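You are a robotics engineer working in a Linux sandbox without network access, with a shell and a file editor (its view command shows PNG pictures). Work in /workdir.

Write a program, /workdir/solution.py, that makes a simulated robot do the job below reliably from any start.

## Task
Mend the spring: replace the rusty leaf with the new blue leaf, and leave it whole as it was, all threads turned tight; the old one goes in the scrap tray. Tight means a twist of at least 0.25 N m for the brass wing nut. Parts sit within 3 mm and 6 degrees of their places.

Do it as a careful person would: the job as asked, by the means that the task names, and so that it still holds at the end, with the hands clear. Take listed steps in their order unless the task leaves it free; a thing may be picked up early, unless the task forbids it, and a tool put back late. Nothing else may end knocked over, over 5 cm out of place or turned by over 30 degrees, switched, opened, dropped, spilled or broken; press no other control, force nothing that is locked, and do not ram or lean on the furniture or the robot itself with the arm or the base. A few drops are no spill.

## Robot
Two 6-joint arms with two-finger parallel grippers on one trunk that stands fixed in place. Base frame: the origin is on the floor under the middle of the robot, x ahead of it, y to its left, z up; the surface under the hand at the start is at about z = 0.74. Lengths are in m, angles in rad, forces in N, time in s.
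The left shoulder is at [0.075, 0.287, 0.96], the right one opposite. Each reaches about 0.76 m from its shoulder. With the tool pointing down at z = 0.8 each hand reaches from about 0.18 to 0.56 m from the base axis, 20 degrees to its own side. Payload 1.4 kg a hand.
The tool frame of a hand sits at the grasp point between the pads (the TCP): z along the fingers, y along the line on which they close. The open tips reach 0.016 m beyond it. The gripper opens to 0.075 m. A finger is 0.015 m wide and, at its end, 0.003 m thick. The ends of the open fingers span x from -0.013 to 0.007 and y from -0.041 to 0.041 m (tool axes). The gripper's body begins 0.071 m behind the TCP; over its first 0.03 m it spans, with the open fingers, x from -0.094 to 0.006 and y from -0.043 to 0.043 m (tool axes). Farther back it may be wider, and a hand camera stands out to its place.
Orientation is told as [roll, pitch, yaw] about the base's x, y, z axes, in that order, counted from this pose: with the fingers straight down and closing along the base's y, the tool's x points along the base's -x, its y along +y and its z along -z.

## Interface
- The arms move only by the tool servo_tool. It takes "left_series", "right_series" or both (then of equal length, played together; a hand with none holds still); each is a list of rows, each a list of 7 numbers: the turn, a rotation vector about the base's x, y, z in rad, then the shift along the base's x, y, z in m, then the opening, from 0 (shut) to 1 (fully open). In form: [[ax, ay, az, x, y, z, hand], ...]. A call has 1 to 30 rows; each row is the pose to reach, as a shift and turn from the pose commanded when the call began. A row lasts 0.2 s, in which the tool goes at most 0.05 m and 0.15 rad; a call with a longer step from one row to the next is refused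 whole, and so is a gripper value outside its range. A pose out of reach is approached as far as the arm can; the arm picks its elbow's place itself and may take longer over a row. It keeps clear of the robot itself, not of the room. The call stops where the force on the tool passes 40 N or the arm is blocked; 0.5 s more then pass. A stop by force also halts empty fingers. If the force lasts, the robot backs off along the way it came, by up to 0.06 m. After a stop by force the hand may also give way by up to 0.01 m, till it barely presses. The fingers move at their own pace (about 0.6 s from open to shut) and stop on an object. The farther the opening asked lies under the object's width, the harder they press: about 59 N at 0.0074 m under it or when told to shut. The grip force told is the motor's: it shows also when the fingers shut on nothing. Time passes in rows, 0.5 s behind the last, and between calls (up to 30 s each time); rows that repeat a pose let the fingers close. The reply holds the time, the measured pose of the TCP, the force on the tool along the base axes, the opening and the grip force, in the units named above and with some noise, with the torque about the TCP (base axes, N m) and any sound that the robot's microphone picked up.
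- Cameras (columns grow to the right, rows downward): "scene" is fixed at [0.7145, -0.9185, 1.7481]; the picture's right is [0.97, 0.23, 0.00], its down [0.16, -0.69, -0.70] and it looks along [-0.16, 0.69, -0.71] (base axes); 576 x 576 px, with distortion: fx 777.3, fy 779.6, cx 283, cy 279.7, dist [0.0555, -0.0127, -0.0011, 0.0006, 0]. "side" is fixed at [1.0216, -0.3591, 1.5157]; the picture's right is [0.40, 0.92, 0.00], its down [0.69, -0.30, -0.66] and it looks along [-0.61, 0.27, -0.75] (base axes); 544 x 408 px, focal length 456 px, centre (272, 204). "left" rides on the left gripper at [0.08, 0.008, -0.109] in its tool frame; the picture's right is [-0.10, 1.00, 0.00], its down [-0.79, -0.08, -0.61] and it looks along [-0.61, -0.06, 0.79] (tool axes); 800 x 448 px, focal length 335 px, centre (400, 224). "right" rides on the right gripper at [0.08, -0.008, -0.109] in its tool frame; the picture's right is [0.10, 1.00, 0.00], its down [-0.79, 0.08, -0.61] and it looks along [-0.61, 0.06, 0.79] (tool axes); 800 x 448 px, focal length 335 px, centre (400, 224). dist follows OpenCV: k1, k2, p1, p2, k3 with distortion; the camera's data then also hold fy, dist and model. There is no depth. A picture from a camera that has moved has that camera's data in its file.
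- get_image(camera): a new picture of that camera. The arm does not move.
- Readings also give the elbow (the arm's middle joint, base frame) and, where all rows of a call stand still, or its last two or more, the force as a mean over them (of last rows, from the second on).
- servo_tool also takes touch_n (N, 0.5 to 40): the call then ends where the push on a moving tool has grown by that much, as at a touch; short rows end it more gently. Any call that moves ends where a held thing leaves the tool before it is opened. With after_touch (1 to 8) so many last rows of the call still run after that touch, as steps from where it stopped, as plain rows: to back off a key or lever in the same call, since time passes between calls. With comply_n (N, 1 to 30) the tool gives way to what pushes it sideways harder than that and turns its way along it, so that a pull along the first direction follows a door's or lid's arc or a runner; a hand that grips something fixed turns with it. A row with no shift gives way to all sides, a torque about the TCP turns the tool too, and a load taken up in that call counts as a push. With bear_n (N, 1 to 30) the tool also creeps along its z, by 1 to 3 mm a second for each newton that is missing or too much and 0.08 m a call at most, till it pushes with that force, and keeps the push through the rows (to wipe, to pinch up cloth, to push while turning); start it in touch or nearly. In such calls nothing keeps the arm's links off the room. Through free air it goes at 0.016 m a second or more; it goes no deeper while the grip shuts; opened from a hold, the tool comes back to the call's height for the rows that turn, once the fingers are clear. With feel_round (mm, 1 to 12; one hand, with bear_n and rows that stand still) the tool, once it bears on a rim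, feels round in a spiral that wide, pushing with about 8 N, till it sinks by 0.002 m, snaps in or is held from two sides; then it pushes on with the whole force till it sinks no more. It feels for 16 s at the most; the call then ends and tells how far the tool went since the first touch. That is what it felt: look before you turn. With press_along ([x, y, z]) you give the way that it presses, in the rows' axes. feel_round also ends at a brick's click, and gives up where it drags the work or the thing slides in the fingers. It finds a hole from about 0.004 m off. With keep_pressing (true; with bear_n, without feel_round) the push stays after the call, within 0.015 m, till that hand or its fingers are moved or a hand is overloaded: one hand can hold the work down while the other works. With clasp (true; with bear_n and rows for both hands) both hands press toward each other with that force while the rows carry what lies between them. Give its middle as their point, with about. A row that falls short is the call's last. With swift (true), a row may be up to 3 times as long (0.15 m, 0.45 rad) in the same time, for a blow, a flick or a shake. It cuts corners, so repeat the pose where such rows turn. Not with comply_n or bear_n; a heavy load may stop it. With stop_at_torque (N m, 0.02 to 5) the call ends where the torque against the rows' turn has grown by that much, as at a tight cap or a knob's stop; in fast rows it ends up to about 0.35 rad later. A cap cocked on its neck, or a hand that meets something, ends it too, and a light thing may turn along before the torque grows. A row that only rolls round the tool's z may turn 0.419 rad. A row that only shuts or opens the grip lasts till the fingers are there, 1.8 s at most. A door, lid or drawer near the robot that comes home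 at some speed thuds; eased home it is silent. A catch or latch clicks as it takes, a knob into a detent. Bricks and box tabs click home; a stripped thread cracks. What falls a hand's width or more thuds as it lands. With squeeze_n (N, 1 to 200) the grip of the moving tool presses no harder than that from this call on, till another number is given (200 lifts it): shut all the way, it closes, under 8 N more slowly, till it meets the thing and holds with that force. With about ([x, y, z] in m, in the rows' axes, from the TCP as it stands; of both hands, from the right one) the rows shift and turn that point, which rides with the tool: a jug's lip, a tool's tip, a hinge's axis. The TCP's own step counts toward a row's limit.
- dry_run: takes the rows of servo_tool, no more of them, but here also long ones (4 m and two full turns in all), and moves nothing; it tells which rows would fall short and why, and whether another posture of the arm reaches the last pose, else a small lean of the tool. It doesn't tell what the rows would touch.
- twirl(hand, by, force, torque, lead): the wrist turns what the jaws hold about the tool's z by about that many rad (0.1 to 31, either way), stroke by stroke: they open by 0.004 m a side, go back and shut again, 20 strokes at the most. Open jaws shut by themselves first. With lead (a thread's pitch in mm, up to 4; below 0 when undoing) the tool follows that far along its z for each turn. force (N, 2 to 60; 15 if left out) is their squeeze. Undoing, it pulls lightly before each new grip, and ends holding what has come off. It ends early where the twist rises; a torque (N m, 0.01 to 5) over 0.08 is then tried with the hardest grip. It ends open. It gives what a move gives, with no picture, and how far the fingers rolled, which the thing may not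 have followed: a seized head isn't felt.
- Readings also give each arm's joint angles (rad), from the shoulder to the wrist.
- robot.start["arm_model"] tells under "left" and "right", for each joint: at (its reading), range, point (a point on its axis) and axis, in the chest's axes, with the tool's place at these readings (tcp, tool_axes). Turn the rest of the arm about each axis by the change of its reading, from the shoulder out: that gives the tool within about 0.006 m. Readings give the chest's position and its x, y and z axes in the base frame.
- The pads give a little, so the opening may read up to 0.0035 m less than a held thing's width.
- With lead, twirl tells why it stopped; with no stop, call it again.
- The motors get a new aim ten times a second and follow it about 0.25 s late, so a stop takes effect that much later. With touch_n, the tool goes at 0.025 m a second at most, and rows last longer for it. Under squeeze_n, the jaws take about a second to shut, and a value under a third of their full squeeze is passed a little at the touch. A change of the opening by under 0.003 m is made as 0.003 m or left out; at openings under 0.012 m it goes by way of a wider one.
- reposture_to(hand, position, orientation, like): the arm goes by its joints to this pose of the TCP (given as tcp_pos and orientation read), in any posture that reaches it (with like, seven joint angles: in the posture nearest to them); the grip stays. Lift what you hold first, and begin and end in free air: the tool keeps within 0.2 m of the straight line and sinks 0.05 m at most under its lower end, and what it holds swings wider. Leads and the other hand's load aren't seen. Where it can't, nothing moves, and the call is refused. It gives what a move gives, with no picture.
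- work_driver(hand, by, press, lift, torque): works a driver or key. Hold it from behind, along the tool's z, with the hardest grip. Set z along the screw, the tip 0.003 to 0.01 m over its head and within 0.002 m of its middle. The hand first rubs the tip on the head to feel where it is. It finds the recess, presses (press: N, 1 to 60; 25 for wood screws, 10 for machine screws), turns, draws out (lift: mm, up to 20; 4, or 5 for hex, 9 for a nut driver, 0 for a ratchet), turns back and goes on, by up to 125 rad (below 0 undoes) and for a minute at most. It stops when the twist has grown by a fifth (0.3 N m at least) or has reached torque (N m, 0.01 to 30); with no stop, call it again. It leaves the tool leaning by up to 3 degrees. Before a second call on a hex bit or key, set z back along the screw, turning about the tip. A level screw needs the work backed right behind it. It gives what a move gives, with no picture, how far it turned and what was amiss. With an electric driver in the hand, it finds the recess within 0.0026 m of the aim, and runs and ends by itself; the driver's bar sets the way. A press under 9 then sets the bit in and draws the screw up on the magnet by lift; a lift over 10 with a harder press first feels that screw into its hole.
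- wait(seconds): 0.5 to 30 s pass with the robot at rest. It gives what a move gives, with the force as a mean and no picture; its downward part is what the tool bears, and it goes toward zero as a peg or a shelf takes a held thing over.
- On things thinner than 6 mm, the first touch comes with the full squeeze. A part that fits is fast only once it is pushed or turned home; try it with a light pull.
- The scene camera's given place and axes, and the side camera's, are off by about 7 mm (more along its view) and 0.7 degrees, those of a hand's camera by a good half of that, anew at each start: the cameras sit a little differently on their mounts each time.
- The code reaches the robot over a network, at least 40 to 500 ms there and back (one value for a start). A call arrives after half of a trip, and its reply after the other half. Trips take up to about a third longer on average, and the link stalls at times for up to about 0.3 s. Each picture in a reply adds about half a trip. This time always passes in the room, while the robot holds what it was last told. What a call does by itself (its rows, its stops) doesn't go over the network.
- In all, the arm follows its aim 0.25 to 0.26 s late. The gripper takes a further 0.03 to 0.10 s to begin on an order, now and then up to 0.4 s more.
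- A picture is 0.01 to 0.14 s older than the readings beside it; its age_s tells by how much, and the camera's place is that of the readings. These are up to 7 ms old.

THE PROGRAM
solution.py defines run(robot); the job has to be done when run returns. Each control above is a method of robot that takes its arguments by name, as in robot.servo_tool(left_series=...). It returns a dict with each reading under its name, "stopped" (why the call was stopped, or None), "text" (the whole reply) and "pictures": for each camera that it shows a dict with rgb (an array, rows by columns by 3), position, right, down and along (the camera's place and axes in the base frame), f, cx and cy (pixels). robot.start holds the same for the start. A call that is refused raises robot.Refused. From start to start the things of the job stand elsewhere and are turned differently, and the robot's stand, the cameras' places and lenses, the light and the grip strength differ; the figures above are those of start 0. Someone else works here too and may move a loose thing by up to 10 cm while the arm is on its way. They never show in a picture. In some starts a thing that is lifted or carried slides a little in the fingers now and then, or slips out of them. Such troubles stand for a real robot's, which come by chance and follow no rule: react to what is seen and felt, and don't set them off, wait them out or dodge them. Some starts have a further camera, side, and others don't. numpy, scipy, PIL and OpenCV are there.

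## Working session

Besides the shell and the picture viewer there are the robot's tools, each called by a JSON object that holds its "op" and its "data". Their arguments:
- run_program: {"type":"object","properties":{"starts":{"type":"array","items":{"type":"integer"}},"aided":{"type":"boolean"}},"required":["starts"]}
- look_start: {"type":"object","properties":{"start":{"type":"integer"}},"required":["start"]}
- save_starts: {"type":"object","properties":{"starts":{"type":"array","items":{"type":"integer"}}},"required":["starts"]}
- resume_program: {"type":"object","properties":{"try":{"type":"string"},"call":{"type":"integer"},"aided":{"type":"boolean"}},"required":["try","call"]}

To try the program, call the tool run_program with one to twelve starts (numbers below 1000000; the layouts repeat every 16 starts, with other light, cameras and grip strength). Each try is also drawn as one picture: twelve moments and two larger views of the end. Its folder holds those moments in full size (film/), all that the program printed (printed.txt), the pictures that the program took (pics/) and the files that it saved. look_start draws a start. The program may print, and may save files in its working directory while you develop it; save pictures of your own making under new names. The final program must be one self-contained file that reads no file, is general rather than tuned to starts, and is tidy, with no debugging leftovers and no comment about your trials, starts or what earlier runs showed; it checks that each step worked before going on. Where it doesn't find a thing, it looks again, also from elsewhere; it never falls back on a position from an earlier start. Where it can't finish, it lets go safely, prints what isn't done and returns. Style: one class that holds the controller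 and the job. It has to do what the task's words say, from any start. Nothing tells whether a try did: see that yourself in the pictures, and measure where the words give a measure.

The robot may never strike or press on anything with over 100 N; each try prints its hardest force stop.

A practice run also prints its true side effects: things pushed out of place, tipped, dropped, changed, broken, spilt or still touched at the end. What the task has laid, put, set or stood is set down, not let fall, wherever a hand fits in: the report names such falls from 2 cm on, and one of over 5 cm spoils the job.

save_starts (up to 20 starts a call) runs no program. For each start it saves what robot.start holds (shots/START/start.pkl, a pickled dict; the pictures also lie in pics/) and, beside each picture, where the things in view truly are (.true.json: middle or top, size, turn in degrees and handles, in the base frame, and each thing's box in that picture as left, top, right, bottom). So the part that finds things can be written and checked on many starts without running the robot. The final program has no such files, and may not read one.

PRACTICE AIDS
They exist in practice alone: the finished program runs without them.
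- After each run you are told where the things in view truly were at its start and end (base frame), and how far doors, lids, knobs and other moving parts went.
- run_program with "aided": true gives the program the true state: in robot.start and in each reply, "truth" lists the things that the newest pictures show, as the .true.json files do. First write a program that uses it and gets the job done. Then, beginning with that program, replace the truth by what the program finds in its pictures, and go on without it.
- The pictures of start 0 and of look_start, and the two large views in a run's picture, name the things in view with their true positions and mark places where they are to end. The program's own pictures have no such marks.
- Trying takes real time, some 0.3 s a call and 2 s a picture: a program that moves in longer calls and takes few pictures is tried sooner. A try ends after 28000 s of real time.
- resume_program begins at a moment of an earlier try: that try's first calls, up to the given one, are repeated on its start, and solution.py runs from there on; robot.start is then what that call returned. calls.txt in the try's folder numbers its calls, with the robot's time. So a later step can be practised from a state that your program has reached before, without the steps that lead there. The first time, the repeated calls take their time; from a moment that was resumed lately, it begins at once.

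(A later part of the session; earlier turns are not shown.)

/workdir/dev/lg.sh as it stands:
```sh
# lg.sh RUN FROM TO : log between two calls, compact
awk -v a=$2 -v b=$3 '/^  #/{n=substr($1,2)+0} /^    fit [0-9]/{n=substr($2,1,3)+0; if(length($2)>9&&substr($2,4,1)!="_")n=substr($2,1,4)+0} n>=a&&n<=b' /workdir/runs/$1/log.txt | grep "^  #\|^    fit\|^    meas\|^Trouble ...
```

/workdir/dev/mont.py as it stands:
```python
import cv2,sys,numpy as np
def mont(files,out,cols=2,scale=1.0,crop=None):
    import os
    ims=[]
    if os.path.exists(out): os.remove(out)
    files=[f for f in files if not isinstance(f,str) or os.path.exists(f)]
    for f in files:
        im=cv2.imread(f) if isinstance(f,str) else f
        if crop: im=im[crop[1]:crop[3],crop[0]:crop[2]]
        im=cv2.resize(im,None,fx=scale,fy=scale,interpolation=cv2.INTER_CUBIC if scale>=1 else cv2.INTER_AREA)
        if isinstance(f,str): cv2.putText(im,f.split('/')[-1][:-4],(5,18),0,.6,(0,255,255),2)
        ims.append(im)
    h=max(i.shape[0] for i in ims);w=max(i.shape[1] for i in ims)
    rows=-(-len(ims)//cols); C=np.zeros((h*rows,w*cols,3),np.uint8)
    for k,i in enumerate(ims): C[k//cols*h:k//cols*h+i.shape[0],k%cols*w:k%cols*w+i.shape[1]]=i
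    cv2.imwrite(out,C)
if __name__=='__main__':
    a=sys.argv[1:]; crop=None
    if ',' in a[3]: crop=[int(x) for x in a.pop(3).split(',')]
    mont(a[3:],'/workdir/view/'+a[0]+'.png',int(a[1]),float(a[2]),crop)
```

```bash
cd /workdir; cp -r src src_bak8; R=runs/040_start307; python3 dev/mont.py m 3 0.36 $R/ov_164_*.jpg $R/ov_167_*.jpg $R/ov_169_*.jpg $R/ov_174_*.jpg $R/ov_182_*.jpg $R/ov_246_*.jpg $R/ov_248_*.jpg $R/ov_253_*.jpg; sh dev/lg.sh 040_start307 150 190 150 | head -90
```

```text
#151 l -> (-1 1 146) off [-0.2 0.6 1.6] F [-1 -2 2] w 62.3 
fit 152 stand n 1260 s0.87 a0.77 [-0.5 0.2 -0.1 | 0.07 -0.07 0.04]
fit 152 nut n 165 s0.96 a0.81 [0.1 0.2 0.0 | 0.51 1.22 -0.59]
meas nut 0.77 (0.2 0.0 101.1 | 0.5 1.2 -50.9) 
#153 l -> (-1 1 122) off [0.6 0.1 1.7] F [-0 0 1] w 62.3 
#154 l -> (-1 1 122) off [0.3 0.2 -1.1] F [1 1 1] w 62.3 
#155 open left 0 -> 19.8 f 59
#156 l -> (1 -1 124) off [-0.3 -1.1 -0.6] F [-3 -3 -1] w 19.8 
#157 DROP nut (-2.5 -2.7 110.6 | 1.1 0.2 129.7)
#158 l -> (1 -1 147) off [-1.4 -1.0 -5.6] F [-2 -1 -0] w 27.0 dropped 
Trouble: dropped
#160 open left 62 -> 61.9 f 0
#161 l -> (0 -2 179) off [-1.3 -1.2 -1.5] F [ 1 0 -1] w 61.9 
=== step 4 take off the nut
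#163 l -> (-1 1 167) off [-1.3 0.2 -1.4] F [4 4 1] w 61.9 
fit 164 stand n 1239 s0.82 a0.74 [-0.3 0.2 -0.0 | 0.22 -0.21 0.03]
fit 164 nut n 170 s0.63 a0.31 [0.2 0.2 -2.8 | 0.08 0.29 17.76]
meas nut 0.00 (0.0 0.0 122.0 | 0.0 0.0 129.7) 
fit 164 nut n 170 s0.66 a0.27 [-0.2 0.8 8.6 | 0.40 -0.79 11.96]
meas nut 0.00 (0.0 0.0 122.0 | 0.0 0.0 129.7) 
Trouble: the nut is not where it was
=== step 4 take off the nut
#166 l -> (-13 -48 184) off [0.4 0.1 0.4] F [3 2 0] w 61.9 
fit 167 stand n 1167 s0.88 a0.79 [0.6 -1.7 -0.5 | 0.31 0.04 -0.24]
fit 167 nut n 42 s0.77 a0.36 [-6.2 2.1 0.0 | -0.00 -0.00 4.00]
meas nut 0.00 (19.5 94.0 0.0 | 0.0 0.0 -156.0) 
fit 167 nut n 44 s0.79 a0.39 [-6.0 2.3 0.4 | -0.05 -0.22 4.35]
meas nut 0.00 (19.5 94.0 0.0 | 0.0 0.0 -156.0) 
fit 167 nut n 39 s0.86 a0.54 [-0.6 -4.1 -1.5 | -15.44 -16.72 5.31]
meas nut 0.00 (19.5 94.0 0.0 | 0.0 0.0 -156.0) 
fit 167 nut n 0 s0.00 a0.00 [0.0 0.0 0.0 | 0.00 0.00 0.00]
meas nut 0.00 (7.5 83.5 15.4 | 123.0 0.0 -32.0) 
fit 167 nut n 0 s0.00 a0.00 [0.0 0.0 0.0 | 0.00 0.00 0.00]
meas nut 0.00 (7.5 83.5 15.4 | 123.0 0.0 -32.0) 
fit 167 nut n 0 s0.00 a0.00 [0.0 0.0 0.0 | 0.00 0.00 0.00]
meas nut 0.00 (7.5 83.5 15.4 | 123.0 0.0 -32.0) 
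fit 167 nut n 27 s0.98 a0.59 [-0.9 0.3 -2.0 | 0.67 1.82 0.01]
meas nut 0.58 (14.8 96.8 10.3 | 90.0 -20.0 29.9) 
fit 167 nut n 0 s0.00 a0.00 [0.0 0.0 0.0 | 0.00 0.00 0.00]
meas nut 0.00 (16.5 95.5 10.3 | 90.0 20.0 28.0) 
fit 167 nut n 0 s0.00 a0.00 [0.0 0.0 0.0 | 0.00 0.00 0.00]
meas nut 0.00 (16.5 95.5 10.3 | 90.0 20.0 28.0) 
fit 167 nut n 0 s0.00 a0.00 [0.0 0.0 0.0 | 0.00 0.00 0.00]
meas nut 0.00 (16.5 95.5 10.3 | 90.0 20.0 28.0) 
=== step 5 take off the short leaf
#168 l -> (-0 0 127) off [0.5 0.3 1.9] F [ 0 -1 1] w 52.8 
fit 169 stand n 689 s0.82 a0.87 [-0.3 0.1 0.4 | 0.03 -0.16 -0.01]
fit 169 short leaf n 258 s0.86 a0.88 [-0.3 0.1 0.1 | -0.39 -0.24 0.05]
meas short leaf 0.76 (-0.3 0.1 92.1 | -0.4 -0.2 0.0) 
#170 l -> (-1 0 103) off [0.2 0.6 0.5] F [ 0 -0 1] w 52.8 
#171 open left 0 -> 35.0 f 58
#172 l -> (-1 0 138) off [-2.2 -1.8 -3.8] F [-0 -1 -7] w 35.0 
#173 l -> (-42 -96 47) off [-0.3 -0.8 -0.1] F [-0 -1 -2] w 35.0 
fit 174 stand n 715 s0.84 a0.69 [-0.0 -0.4 0.8 | 0.00 -0.26 -0.29]
fit 174 short leaf n 271 s0.83 a0.84 [-0.1 -0.0 0.6 | -0.11 0.38 0.07]
meas short leaf 0.69 (-42.2 -96.6 35.7 | -0.1 0.7 0.5) in hand (1.7 -0.0 10.0 | 179.9 -10.3 179.9)
#175 l -> (-42 -96 40) off [-0.3 0.4 0.2] F [-1 -1 -3] w 35.0 
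#176 l -> (-42 -96 34) off [0.5 0.4 -0.3] F [-0 0 -2] w 35.0 
#177 l -> (-42 -96 28) off [-1.7 -0.8 -0.2] F [ 0 -0 -4] w 35.0 
#178 l -> (-42 -96 24) off [-1.0 -1.0 -1.1] F [-3 -1 -2] w 35.0 
#179 l -> (-42 -96 19) off [-1.5 -0.6 2.9] F [-2 -1 4] w 35.0 
#180 open left 53 -> 52.8 f 0
#181 l -> (-42 -96 56) off [0.1 -0.6 -0.1] F [-0 1 -2] w 52.8 
fit 182 stand n 623 s0.87 a0.58 [-0.1 0.6 0.6 | -0.27 0.09 0.12]
fit 182 short leaf n 260 s0.82 a0.73 [-14.1 -0.3 -0.1 | 0.01 -0.00 -0.15]
meas short leaf 0.60 (-57.7 -96.9 11.1 | 0.0 -0.0 -0.3) 
fit 182 short leaf n 263 s0.81 a0.71 [-15.5 -0.2 -0.1 | -0.00 -0.01 -0.34]
meas short leaf 0.58 (-61.2 -96.8 11.1 | -0.0 -0.0 -0.3) 
=== step 6 put the rusty leaf in the tray
#183 l -> (-8 0 118) off [-1.7 1.1 0.6] F [ 0 -0 1] w 52.8 
fit 184 stand n 250 s0.85 a0.78 [-3.2 0.7 -0.5 | -0.29 -0.09 0.21]
fit 184 rusty leaf n 224 s0.99 a0.96 [-0.9 0.2 0.5 | -0.04 -0.03 0.11]
meas rusty leaf 0.94 (-0.9 0.2 84.5 | -0.0 -0.0 0.1) 
#185 l -> (-9 0 95) off [0.8 -0.8 -1.1] F [2 1 1] w 52.8 
#186 l -> (-9 0 95) off [-1.8 -0.9 -1.2] F [ 1 0 -2] w 52.8 
#187 l -> (-9 0 95) off [0.7 -0.9 -0.3] F [ 0 0 -0] w 52.8 
#188 open left 0 -> 34.6 f 58
#189 DROP rusty leaf (-2.1 -1.3 114.1 | -0.6 0.3 0.0)
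#190 l -> (-9 0 130) off [9.6 8.7 20.6] F [ 1 0 -2] w 41.8 dropped 
Trouble: dropped
fit 1508 stand n 137 s0.88 a0.91 [-1.1 -0.8 0.6 | 0.45 0.16 -0.00]
fit 1508 short leaf n 276 s0.83 a0.66 [0.3 0.1 0.8 | 0.53 -0.75 0.16]
meas short leaf 0.55 (-0.1 -0.8 115.7 | 0.5 -0.9 0.4) in hand (-1.0 -0.0 6.0 | -176.9 -9.9 179.7)
fit 1510 stand n 161 s0.90 a0.96 [-0.4 -0.6 -0.7 | 0.45 0.36 0.08]
fit 1510 short leaf n 261 s0.83 a0.62 [-0.8 -0.4 -0.6 | -1.03 2.81 -0.46]
meas short leaf 0.52 (-0.3 -1.1 118.7 | -0.9 2.5 -0.2) in hand (-1.7 -0.6 8.6 | -178.0 -12.8 -179.9)
fit 1522 stand n 113 s0.91 a0.98 [0.8 -1.2 -0.1 | 0.33 0.56 -0.08]
fit 1522 short leaf n 261 s0.84 a0.72 [-3.1 -0.4 -3.3 | -1.31 3.08 -0.42]
meas short leaf 0.61 (-1.3 0.7 110.8 | -0.3 0.1 0.0) in hand (1.1 -0.4 10.8 | -178.2 -13.0 -180.0)
fit 1524 stand n 113 s0.88 a1.00 [-0.9 -1.9 0.8 | 0.45 0.04 -0.22]
```

View /workdir/view/m.png

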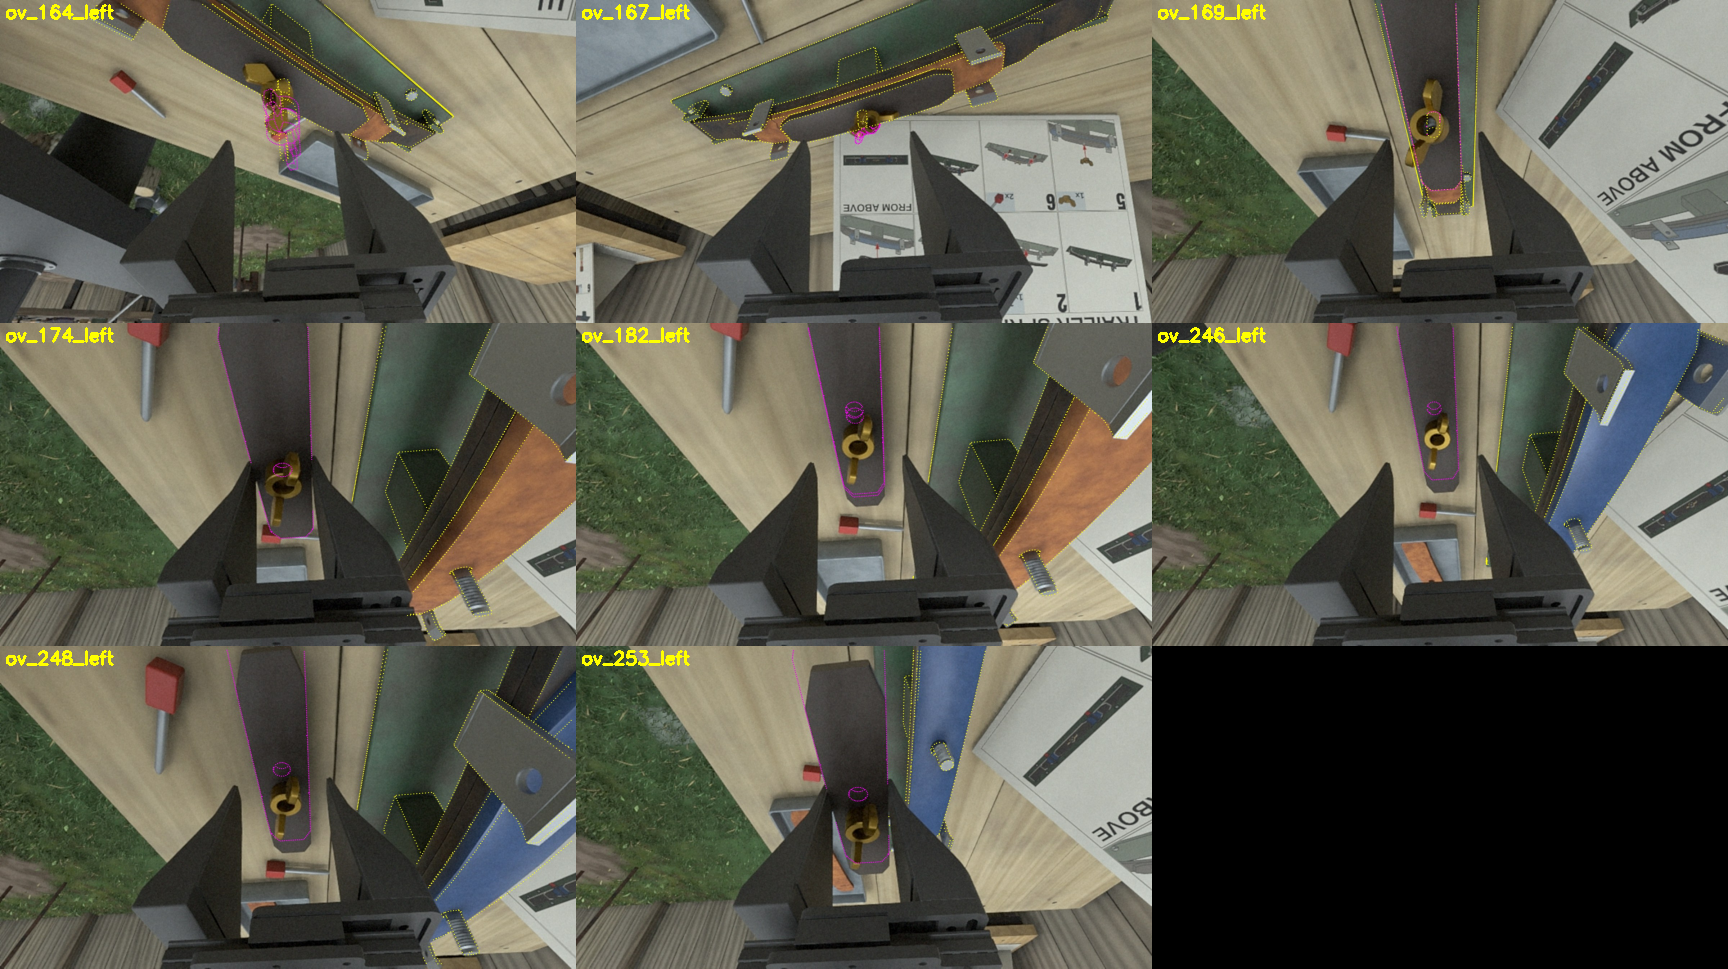

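```bash
cd /workdir; sh dev/lg.sh 040_start312 225 290 140 | grep -v "^fit [0-9]\{4\}" | head -110; tail -c 900 runs/040_start312/printed.txt
```

```text
fit 225 stand n 210 s0.74 a0.56 [-0.7 -2.4 0.6 | 0.75 -0.03 0.53]
fit 225 rusty leaf n 215 s0.97 a0.64 [-6.4 0.5 0.0 | -0.12 0.72 -0.32]
meas rusty leaf 0.62 (249.8 -137.1 21.4 | -0.1 0.7 1.5) 
=== step 7 put on the blue leaf
#227 l -> (-194 140 94) off [-0.1 4.0 0.3] F [ 2 3 -1] w 52.7 
fit 228 stand n 202 s0.84 a0.74 [-3.0 1.5 -0.7 | 0.20 -0.28 0.25]
fit 228 blue leaf n 274 s0.99 a0.97 [-3.0 -0.5 -0.2 | -0.02 0.13 0.22]
meas blue leaf 0.96 (-188.6 137.5 17.2 | -0.0 0.1 152.8) 
#229 l -> (-191 139 48) off [0.4 2.8 0.5] F [0 0 2] w 52.7 
fit 230 stand n 220 s0.82 a0.71 [0.1 -0.7 -1.1 | -0.41 -0.25 -0.07]
fit 230 blue leaf n 317 s0.98 a0.97 [-0.2 -0.2 -0.2 | -0.05 -0.13 -0.12]
meas blue leaf 0.95 (-188.3 137.6 17.2 | -0.1 -0.1 152.7) 
#231 l -> (-190 139 24) off [0.3 1.3 0.8] F [-1 1 2] w 52.7 
#232 open left 0 -> 34.8 f 59
#233 l -> (-191 138 60) off [0.5 1.2 -1.0] F [ 1 1 -7] w 34.8 
#234 l -> (2 -55 136) off [5.2 1.3 2.8] F [-0 1 -4] w 34.8 
fit 235 stand n 253 s0.88 a0.86 [-0.3 -0.2 -1.5 | -0.39 0.03 0.17]
fit 235 blue leaf n 271 s0.94 a0.90 [0.2 -0.0 -0.1 | -0.29 0.11 0.07]
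meas blue leaf 0.85 (5.9 -52.9 132.4 | 0.2 -1.1 -0.1) in hand (2.2 -0.0 7.5 | 179.7 -0.2 179.9)
#236 DROP blue leaf (4.6 -30.7 126.9 | 0.6 -1.1 -0.5)
#237 l -> (2 0 127) off [6.0 -18.1 13.6] F [-1 -0 -0] w 41.8 dropped 
Trouble: dropped
#239 open left 53 -> 52.9 f 0
#240 l -> (9 -17 175) off [-0.6 0.2 -2.7] F [ 0 1 -1] w 52.9 
=== step 7 put on the blue leaf
#241 l -> (6 -18 190) off [-1.6 1.2 -1.3] F [ 2 1 -1] w 59.8 
fit 242 stand n 1209 s0.89 a0.73 [0.3 0.2 0.2 | -0.28 -0.29 0.19]
fit 242 blue leaf n 321 s0.93 a0.66 [0.8 -1.8 -0.0 | 0.31 -0.03 -2.45]
meas blue leaf 0.61 (7.4 -61.6 17.4 | 0.3 -0.0 -2.4) 
#243 l -> (-212 41 259) off [-0.6 -0.7 1.2] F [2 1 1] w 59.8 
#244 r -> (80 -68 91) off [-1.7 -0.1 -3.3] F [-1 -4 1] w 45.1 
fit 245_right stand n 523 s0.81 a0.61 [-1.4 10.9 1.9 | 0.61 0.35 0.51]
fit 245_right blue leaf n 212 s0.94 a0.50 [-24.6 -0.5 0.3 | -0.14 0.24 -0.22]
meas blue leaf 0.47 (-17.3 -61.1 17.7 | -0.1 0.2 -2.7) 
#246 r -> (91 -69 89) off [-1.5 -0.7 1.0] F [0 1 1] w 45.1 
fit 247_right stand n 481 s0.83 a0.57 [-0.4 0.1 0.9 | -0.08 -0.00 -0.31]
fit 247_right blue leaf n 245 s0.94 a0.39 [-3.8 0.2 0.1 | -0.07 0.30 -0.01]
meas blue leaf 0.00 (-17.3 -61.1 17.4 | 0.0 0.0 -2.7) 
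fit 247_right blue leaf n 222 s0.95 a0.40 [6.0 0.8 2.8 | -2.65 0.64 -0.12]
meas blue leaf 0.00 (-17.3 -61.1 17.4 | 0.0 0.0 -2.7) 
fit 247_right blue leaf n 240 s0.95 a0.49 [0.0 1.4 2.5 | -13.30 0.31 0.43]
meas blue leaf 0.00 (-17.3 -61.1 17.4 | 0.0 0.0 -2.7) 
fit 247_right blue leaf n 227 s0.96 a0.35 [15.8 1.0 0.2 | 0.10 -0.32 1.40]
meas blue leaf 0.00 (-4.2 -61.1 17.4 | 0.0 0.0 176.0) 
fit 247_right blue leaf n 200 s0.96 a0.39 [-0.1 -0.5 3.4 | 2.82 -1.09 1.03]
meas blue leaf 0.00 (-4.2 -61.1 17.4 | 0.0 0.0 176.0) 
fit 247_right blue leaf n 318 s0.97 a0.57 [-1.4 -1.4 5.6 | 14.86 -0.97 1.82]
meas blue leaf 0.00 (-4.2 -61.1 17.4 | 0.0 0.0 176.0) 
Trouble: the blue leaf is not where it was
#249 r -> (90 -70 124) off [0.5 -1.7 -4.3] F [ 0 -1 -2] w 45.1 
=== step 7 put on the blue leaf
#250 r -> (294 -489 261) off [-2.2 -0.2 0.9] F [ 1 1 -0] w 45.1 
#251 l -> (-17 -61 190) off [0.6 -0.2 -1.2] F [-3 -0 -2] w 59.8 
fit 252 stand n 881 s0.90 a0.80 [0.4 -2.1 -1.1 | 0.22 0.02 -0.24]
fit 252 blue leaf n 298 s0.90 a0.54 [-0.3 1.6 -0.1 | 0.15 0.00 -2.14]
meas blue leaf 0.48 (6.2 -61.4 17.3 | 0.1 0.0 -2.1) 
#253 l -> (104 -65 93) off [1.1 1.2 -0.8] F [0 1 1] w 44.9 
fit 254 stand n 358 s0.82 a0.77 [0.9 -1.7 2.1 | -0.38 -0.26 0.58]
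fit 254 blue leaf n 139 s0.97 a0.65 [9.1 2.9 -0.1 | -0.01 -0.05 -1.21]
meas blue leaf 0.63 (15.4 -58.9 17.3 | -0.0 -0.0 -3.4) 
#255 l -> (114 -65 47) off [1.1 -3.1 6.2] F [-1 -2 3] w 44.9 
#256 l -> (114 -65 47) off [1.1 -3.5 4.9] F [ 0 -2 6] w 44.5 
#257 l -> (114 -65 47) off [0.9 -3.3 3.5] F [-1 -4 6] w 44.5 
fit 258 stand n 416 s0.80 a0.72 [-1.0 2.9 -1.1 | 0.23 0.12 0.43]
fit 258 blue leaf n 172 s0.91 a0.60 [1.3 0.6 -0.0 | -0.05 -0.05 0.04]
meas blue leaf 0.55 (16.7 -58.4 17.4 | -0.0 -0.0 -3.3) 
#259 l -> (-210 39 256) off [-0.4 -2.3 0.2] F [ 0 -1 -2] w 44.9 
#260 r -> (87 -66 93) off [-0.1 0.9 0.9] F [1 4 1] w 45.1 
fit 261_right stand n 678 s0.88 a0.69 [1.6 -1.2 0.3 | 0.19 0.06 -0.19]
fit 261_right blue leaf n 247 s0.98 a0.47 [-28.9 -4.3 0.1 | -0.12 0.14 0.90]
meas blue leaf 0.45 (-12.4 -61.0 17.5 | -0.1 0.1 -2.4) 
#262 r -> (294 -489 261) off [-0.8 -0.7 0.4] F [1 1 1] w 45.1 
#263 l -> (90 -65 92) off [2.5 -1.7 2.1] F [ 0 -0 1] w 44.9 
fit 264 stand n 293 s0.83 a0.85 [-0.3 1.1 0.8 | -0.23 0.05 0.30]
fit 264 blue leaf n 176 s0.97 a0.70 [25.0 2.2 0.1 | 0.00 -0.35 -0.07]
meas blue leaf 0.68 (12.7 -59.8 17.5 | 0.0 -0.3 -2.5) 
#265 l -> (80 -66 92) off [0.4 -0.6 0.6] F [0 0 2] w 44.9 
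fit 266 stand n 600 s0.87 a0.77 [-0.2 -0.7 -0.1 | 0.49 0.15 0.22]
fit 266 blue leaf n 233 s0.94 a0.62 [1.8 -2.8 -0.1 | 0.02 -0.33 1.41]
meas blue leaf 0.59 (14.4 -62.7 17.3 | 0.0 -0.3 -1.1) 
#267 l -> (82 -67 46) off [-1.9 -0.3 -4.3] F [-4 1 2] w 44.9 
#268 l -> (82 -67 46) off [0.3 0.4 -0.0] F [-1 1 -1] w 44.9 
fit 269 stand n 368 s0.84 a0.83 [0.7 -0.2 -0.5 | 0.51 -0.30 -0.29]
fit 269 blue leaf n 414 s0.92 a0.60 [0.9 0.8 0.3 | 0.19 -0.37 -0.77]
meas blue leaf 0.55 (15.3 -61.9 17.7 | 0.2 -0.4 -1.8) 
#270 l -> (83 -68 42) off [-0.4 1.4 -1.4] F [1 0 1] w 44.9 
#271 l -> (83 -68 42) off [1.2 -0.5 0.7] F [-4 -0 0] w 44.9 
#272 l -> (83 -68 22) off [-0.6 0.1 0.7] F [-1 -0 1] w 44.9 
#273 open left 0 -> 0.0 f 45
Trouble: the blue leaf is not well between the fingers
#276 open left 45 -> 44.7 f 0
#277 l -> (81 -69 58) off [-0.9 0.6 -4.0] F [-0 -0 -2] w 44.7 
=== step 7 put on the blue leaf
#278 l -> (15 -71 190) off [-0.3 0.2 -0.7] F [ 2 -0 -0] w 59.7 
fit 279 stand n 841 s0.90 a0.75 [-0.2 -0.4 -0.5 | 0.13 -0.23 0.11]
fit 279 blue leaf n 296 s0.88 a0.36 [0.4 1.2 -0.1 | 0.01 0.06 -0.11]
meas blue leaf 0.00 (6.5 -59.8 17.4 | 0.0 0.0 0.0) 
fit 279 blue leaf n 349 s0.89 a0.47 [1.1 0.3 2.1 | 6.90 -2.16 0.13]
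meas blue leaf 0.00 (6.5 -59.8 17.4 | 0.0 0.0 0.0) 
fit 279 blue leaf n 420 s0.90 a0.58 [2.4 -4.8 8.3 | 27.01 1.16 0.16]
meas blue leaf 0.00 (6.5 -59.8 17.4 | 0.0 0.0 0.0) 
fit 279 blue leaf n 306 s0.51 a0.46 [0.4 -0.0 -1.0 | 0.28 0.33 0.24]
meas blue leaf 0.00 (0.0 0.0 84.0 | 0.0 0.0 0.0) 
fit 279 blue leaf n 368 s0.54 a0.19 [-0.8 0.5 28.8 | -5.15 -0.83 -6.53]
meas blue leaf 0.00 (0.0 0.0 84.0 | 0.0 0.0 0.0) 
#281 l -> (15 -71 190) off [2.6 0.3 0.5] F [3 1 0] w 59.7 
fit 282 stand n 464 s0.86 a0.74 [2.3 -1.0 2.5 | 0.54 -0.08 -0.24]
fit 282 blue leaf n 309 s0.93 a0.48 [1.2 1.2 -0.2 | -0.12 0.07 0.03]
meas blue leaf 0.44 (7.7 -55.3 17.2 | -0.1 0.1 0.0) 
#283 l -> (71 -59 93) off [0.9 1.6 -0.3] F [ 1 -1 1] w 44.7 
0:#13 1:#29 2:#46 3:#61 4:#178 5:#193 [#198 DROP rusty leaf at [-0. -1. 93.]] [#199 dropped] 6:#225 [#236 DROP blue leaf at [  5. -31. 127.]] [#237 dropped] [#247 the blue leaf is not where it was] [#274 the blue leaf is not well between the fingers] [#303 something is in the left hand's way] [#313 the blue leaf is not well between the fingers] [#331 something is in the left hand's way] [#343 the blue leaf is not well between the fingers] [#374 the blue leaf doesn't stay in its place] [#395 something is in the left hand's way] [#408 something is in the left hand's way] [#428 something is in the left hand's way] [#454 the blue leaf doesn't stay in its place] t=1110 real=1037
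```

```bash
cd /workdir; R=runs/040_start312; python3 dev/mont.py m 3 0.36 $R/ov_242_*.jpg $R/ov_245_*.jpg $R/ov_247_*.jpg $R/ov_252_*.jpg $R/ov_254_*.jpg $R/ov_258_*.jpg $R/ov_269_*.jpg $R/ov_279_*.jpg $R/ov_282_*.jpg
```

```text
(no output)
```

View /workdir/view/m.png

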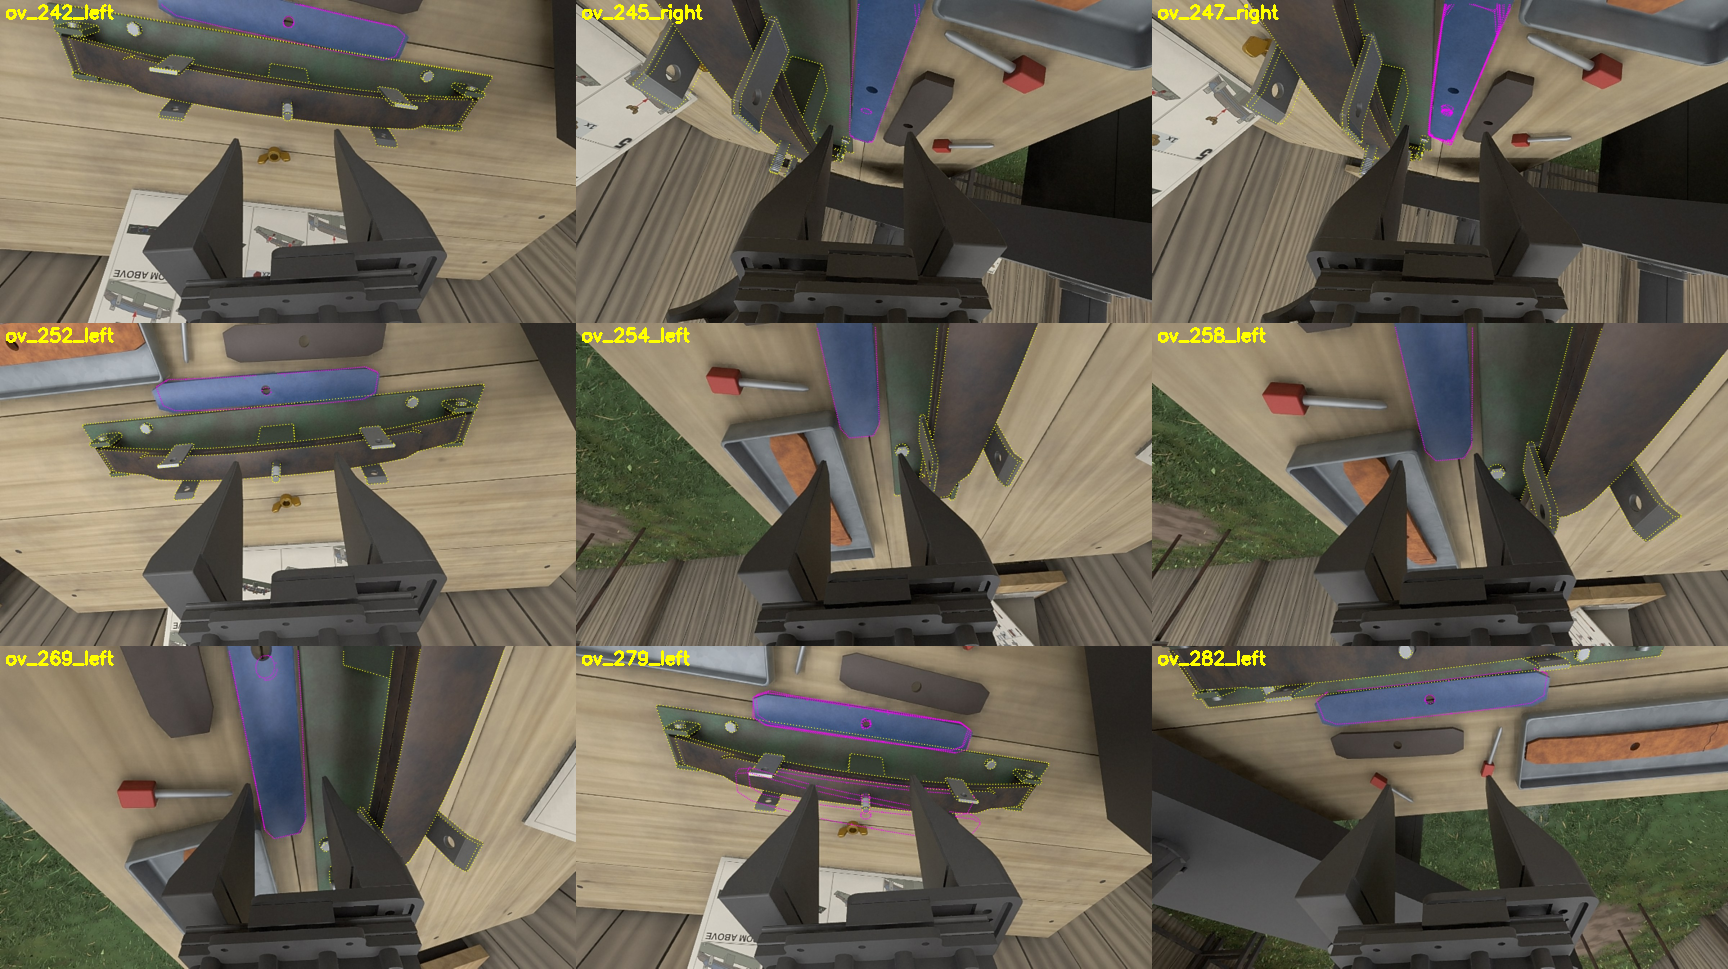

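```bash
cd /workdir; cat runs/040_start304/printed.txt | head -c 2500; echo; grep -n "tray" runs/040_start304/log.txt | cut -c1-150 | head -30
```

```text
0:#13 1:#13 [#19 DROP left pin at [-101. -112.  124.]] [#20 dropped] 2:#25 3:#39 [#154 DROP nut at [-141.   93.   64.]] [#155 dropped] 4:#160 5:#180 [#222 the tray is not where it was] [#243 stopped in row 5 (right hand): the held thing left the tool; the commanded pose is now the] [#257 the tray is not where it was] [#280 the tray is not where it was] [#308 the tray is not where it was] [#311 stopped in row 10 (right hand): the held thing left the tool; the commanded pose is now th] [#338 stopped in row 9 (right hand): the held thing left the tool; the commanded pose is now the] [#356 the tray is not where it was] [#358 'NoneType' object is not subscriptable] [#360 'NoneType' object is not subscriptable] [#369 no hand can get at the rusty leaf] 6:#377 7:#411 8:#439 [#441 no hand can get at the nut] 9:#605 10:#692 [#873 the right pin doesn't go in] [#886 the right pin doesn't come down] [#897 the right pin doesn't come down] 11:#1014 12:#1015 t=2110 real=1663

20:    fit 013_side tray n 290 score 0.95 agree 0.88 [18.5 -4.7 -0.1 | -0.09 -0.20 -0.13] 0.2s
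21:    meas tray 0.83 (266.5 -134.7 -0.1 | -0.1 -0.2 -0.1) 
310:=== step 6 put the rusty leaf in the tray
365:    fit 222_right tray n 850 score 0.50 agree 0.07 [6.5 -14.7 -0.0 | -0.07 -0.28 -4.59] 0.2s
366:    meas tray 0.00 (266.5 -134.7 0.0 | 0.0 0.0 -0.1) 
367:    fit 222_right tray n 801 score 0.51 agree 0.08 [-16.7 -12.8 4.2 | -1.05 -3.94 -4.89] 0.2s
368:    meas tray 0.00 (266.5 -134.7 0.0 | 0.0 0.0 -0.1) 
369:    fit 222_right tray n 822 score 0.55 agree 0.12 [5.4 -10.4 11.4 | 0.48 -8.28 3.02] 0.2s
370:    meas tray 0.00 (266.5 -134.7 0.0 | 0.0 0.0 -0.1) 
371:    fit 222_right tray n 434 score 0.56 agree 0.12 [-6.3 31.4 0.0 | -0.01 -0.07 -4.13] 0.1s
372:    meas tray 0.00 (338.5 -198.7 0.0 | 0.0 0.0 0.0) 
373:    fit 222_right tray n 403 score 0.56 agree 0.06 [-5.8 30.8 -0.9 | -0.05 1.94 -3.77] 0.1s
374:    meas tray 0.00 (338.5 -198.7 0.0 | 0.0 0.0 0.0) 
375:    fit 222_right tray n 448 score 0.60 agree 0.12 [12.3 25.1 -0.9 | 18.20 6.10 -8.49] 0.1s
376:    meas tray 0.00 (338.5 -198.7 0.0 | 0.0 0.0 0.0) 
385:    require(self.find_loose([view], "tray", tray.pose[:2, 3], 140), "the tray is not where it was")
389:RuntimeError: the tray is not where it was
391:Trouble: the tray is not where it was
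408:=== step 6 put the rusty leaf in the tray
450:=== step 6 put the rusty leaf in the tray
470:    fit 257_right tray n 931 score 0.51 agree 0.19 [12.7 -12.4 0.5 | -0.05 -0.29 0.03] 0.2s
471:    meas tray 0.00 (266.5 -134.7 0.0 | 0.0 0.0 -0.1) 
472:    fit 257_right tray n 881 score 0.54 agree 0.17 [0.6 -12.6 6.0 | -4.58 -0.74 0.23] 0.2s
473:    meas tray 0.00 (266.5 -134.7 0.0 | 0.0 0.0 -0.1) 
474:    fit 257_right tray n 903 score 0.54 agree 0.13 [5.9 -12.6 5.2 | -5.00 -0.72 -0.11] 0.2s
475:    meas tray 0.00 (266.5 -134.7 0.0 | 0.0 0.0 -0.1) 
476:    fit 257_right tray n 675 score 0.56 agree 0.12 [-18.2 2.3 0.1 | 0.09 0.18 -10.32] 0.2s
477:    meas tray 0.00 (302.5 5.3 0.0 | 0.0 0.0 -92.0) 
478:    fit 257_right tray n 696 score 0.57 agree 0.14 [-18.9 -0.5 4.8 | -0.05 -0.25 -10.86] 0.3s
479:    meas tray 0.00 (302.5 5.3 0.0 | 0.0 0.0 -92.0) 
```

```bash
cd /workdir; R=runs/040_start304; python3 dev/mont.py m 3 0.36 $R/ov_222_*.jpg $R/ov_257_*.jpg $R/ov_280_*.jpg $R/ov_308_*.jpg $R/ov_356_*.jpg $R/ov_013_side.jpg; sh dev/lg.sh 040_start304 214 223 140 | head -30; sh dev/lg.sh 040_start304 356 377 140 | grep -v "^fit [0-9]\{4\}\|tray" | head -50
```

```text
#214 r -> (-46 -181 96) off [-1.5 0.4 -0.3] F [-0 -0 1] w 52.7 
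fit 215_right stand n 654 s0.59 a0.79 [1.5 2.7 -0.1 | -0.21 -0.48 -0.01]
fit 215_right rusty leaf n 231 s0.87 a0.87 [5.9 4.4 0.2 | -0.02 -0.35 -0.48]
meas rusty leaf 0.76 (-35.3 -176.5 17.6 | -0.0 -0.4 -0.5) 
#216 r -> (-40 -176 49) off [-0.4 0.7 0.1] F [-1 -1 2] w 52.7 
fit 217_right stand n 398 s0.60 a0.68 [1.3 4.8 -0.8 | 0.03 -0.26 -0.98]
fit 217_right rusty leaf n 267 s0.85 a0.80 [-0.1 -3.6 0.9 | 0.00 0.09 0.48]
meas rusty leaf 0.68 (-35.4 -180.1 18.3 | 0.0 0.1 -0.0) 
#218 r -> (-40 -180 26) off [-0.6 0.6 -0.7] F [-1 -0 2] w 52.7 
#219 open right 0 -> 35.0 f 59
#220 r -> (-40 -180 60) off [0.6 -0.4 -0.8] F [ 0 -0 -7] w 35.0 
#221 r -> (248 -135 73) off [3.2 -4.0 2.0] F [-3 -4 -5] w 35.0 
fit 222_right stand n 182 s0.56 a0.17 [-7.3 7.4 21.1 | 1.20 0.83 0.97]
fit 222_right rusty leaf n 265 s0.84 a0.87 [-0.6 -0.1 0.6 | 0.89 1.09 0.41]
meas rusty leaf 0.73 (255.1 -138.6 68.9 | 0.8 1.0 4.1) in hand (-1.0 -0.1 7.1 | -178.9 -26.1 179.5)
fit 222_right tray n 850 s0.50 a0.07 [6.5 -14.7 -0.0 | -0.07 -0.28 -4.59]
meas tray 0.00 (266.5 -134.7 0.0 | 0.0 0.0 -0.1) 
fit 222_right tray n 801 s0.51 a0.08 [-16.7 -12.8 4.2 | -1.05 -3.94 -4.89]
meas tray 0.00 (266.5 -134.7 0.0 | 0.0 0.0 -0.1) 
fit 222_right tray n 822 s0.55 a0.12 [5.4 -10.4 11.4 | 0.48 -8.28 3.02]
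meas tray 0.00 (266.5 -134.7 0.0 | 0.0 0.0 -0.1) 
fit 222_right tray n 434 s0.56 a0.12 [-6.3 31.4 0.0 | -0.01 -0.07 -4.13]
meas tray 0.00 (338.5 -198.7 0.0 | 0.0 0.0 0.0) 
fit 222_right tray n 403 s0.56 a0.06 [-5.8 30.8 -0.9 | -0.05 1.94 -3.77]
meas tray 0.00 (338.5 -198.7 0.0 | 0.0 0.0 0.0) 
fit 222_right tray n 448 s0.60 a0.12 [12.3 25.1 -0.9 | 18.20 6.10 -8.49]
meas tray 0.00 (338.5 -198.7 0.0 | 0.0 0.0 0.0) 
Trouble: the tray is not where it was
fit 356_right stand n 256 s0.59 a0.61 [-3.3 0.7 1.1 | 0.15 -0.48 -0.81]
fit 356_right rusty leaf n 260 s0.84 a0.81 [1.6 -0.0 -2.5 | 0.47 -2.15 -0.07]
meas rusty leaf 0.68 (251.2 -137.5 65.6 | 1.0 -3.1 -175.8) in hand (0.7 0.0 10.4 | -179.5 27.0 0.1)
#358 r -> (247 -138 90) off [-2.7 -4.3 -5.8] F [ 0 1 -7] w 34.7 
Trouble: 'NoneType' object is not subscriptable
#360 r -> (245 -142 100) off [-2.3 -2.5 -2.1] F [ 0 1 -8] w 34.7 
Trouble: 'NoneType' object is not subscriptable
#361 r -> (242 -145 10) off [-7.6 -6.3 76.4] F [-1 -2 -3] w 34.7 stopped in row 1 (right hand): the force on the tool changed by as much as 
#362 open right 53 -> 52.9 f 0
#363 r -> (237 -149 124) off [7.7 8.0 9.6] F [ 1 2 -2] w 52.9 
#364 r -> (237 -149 124) off [2.7 3.0 4.1] F [ 2 3 -1] w 52.9 
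#365 r -> (230 -151 154) off [6.3 8.5 9.0] F [ 2 5 -1] w 52.9 
#366 r -> (230 -151 154) off [3.4 1.0 2.6] F [-1 -3 -0] w 52.9 
fit 367_right stand n 151 s0.78 a0.81 [2.7 0.4 2.9 | -0.32 -0.02 0.94]
fit 367_right rusty leaf n 160 s0.89 a0.81 [11.6 -27.7 0.0 | -0.25 0.14 -0.01]
meas rusty leaf 0.72 (224.0 -124.4 17.4 | -0.3 0.1 -175.9) 
fit 367_right rusty leaf n 274 s0.93 a0.70 [-6.0 0.3 0.0 | -0.23 0.39 -0.04]
meas rusty leaf 0.65 (273.0 -121.6 21.4 | -0.2 0.4 -176.0) 
#368 r -> (265 -122 98) off [2.8 5.3 8.8] F [1 1 2] w 52.9 
fit 369_right stand n 120 s0.56 a0.38 [1.6 5.1 4.6 | 0.78 0.38 -0.45]
fit 369_right rusty leaf n 182 s0.91 a0.68 [-26.8 -3.0 -0.3 | -0.02 -0.39 -0.30]
meas rusty leaf 0.62 (299.5 -116.8 21.1 | -0.0 -0.4 -176.3) 
Trouble: no hand can get at the rusty leaf
#371 r -> (267 -117 142) off [2.8 3.9 1.8] F [ 0 -0 -1] w 52.9 
#372 r -> (252 -199 165) off [3.9 4.1 5.9] F [2 3 0] w 59.8 
fit 373_right stand n 728 s0.73 a0.80 [-1.8 1.7 1.1 | 0.03 -0.74 -0.55]
fit 373_right rusty leaf n 359 s0.81 a0.26 [-0.9 -0.1 0.0 | 0.06 -0.06 1.36]
meas rusty leaf 0.00 (264.2 -125.0 21.4 | 0.0 0.0 4.0) 
fit 373_right rusty leaf n 365 s0.82 a0.30 [-3.5 -2.5 4.0 | 4.24 0.67 1.53]
meas rusty leaf 0.00 (264.2 -125.0 21.4 | 0.0 0.0 4.0) 
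fit 373_right rusty leaf n 344 s0.84 a0.33 [-4.6 -0.1 0.3 | 20.43 0.19 1.33]
meas rusty leaf 0.00 (264.2 -125.0 21.4 | 0.0 0.0 4.0) 
fit 373_right rusty leaf n 176 s0.51 a0.60 [-0.7 -1.9 -6.1 | 1.15 0.51 -0.41]
meas rusty leaf 0.00 (0.0 0.0 84.0 | 0.0 0.0 0.0) 
fit 373_right rusty leaf n 164 s0.55 a0.10 [-0.5 -0.1 -5.5 | -2.34 -0.45 -38.12]
meas rusty leaf 0.00 (0.0 0.0 84.0 | 0.0 0.0 0.0) 
#374 r -> (275 -209 165) off [1.6 4.4 5.8] F [1 1 1] w 59.8 
fit 375_right stand n 683 s0.72 a0.74 [-0.4 0.3 0.8 | -0.21 0.19 0.31]
fit 375_right rusty leaf n 508 s0.77 a0.34 [-9.2 2.4 -0.0 | -0.11 0.11 -2.78]
meas rusty leaf 0.00 (254.4 -125.0 21.4 | 0.0 0.0 4.0) 
fit 375_right rusty leaf n 498 s0.79 a0.35 [-0.2 -5.1 4.9 | 2.80 3.78 0.83]
meas rusty leaf 0.00 (254.4 -125.0 21.4 | 0.0 0.0 4.0) 
fit 375_right rusty leaf n 481 s0.80 a0.38 [4.4 -6.2 6.1 | 0.95 6.73 3.61]
meas rusty leaf 0.00 (254.4 -125.0 21.4 | 0.0 0.0 4.0) 
fit 375_right rusty leaf n 257 s0.50 a0.46 [-0.9 -0.8 -0.2 | 0.16 0.74 1.43]
meas rusty leaf 0.00 (0.0 0.0 84.0 | 0.0 0.0 0.0) 
fit 375_right rusty leaf n 241 s0.50 a0.48 [-1.2 -0.6 -0.2 | 0.52 1.35 2.50]
meas rusty leaf 0.00 (0.0 0.0 84.0 | 0.0 0.0 0.0) 
#376 r -> (217 -164 165) off [2.4 2.5 3.6] F [1 2 1] w 59.8 
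fit 377_right stand n 347 s0.81 a0.83 [1.1 2.4 4.9 | 0.07 -0.78 0.17]
```

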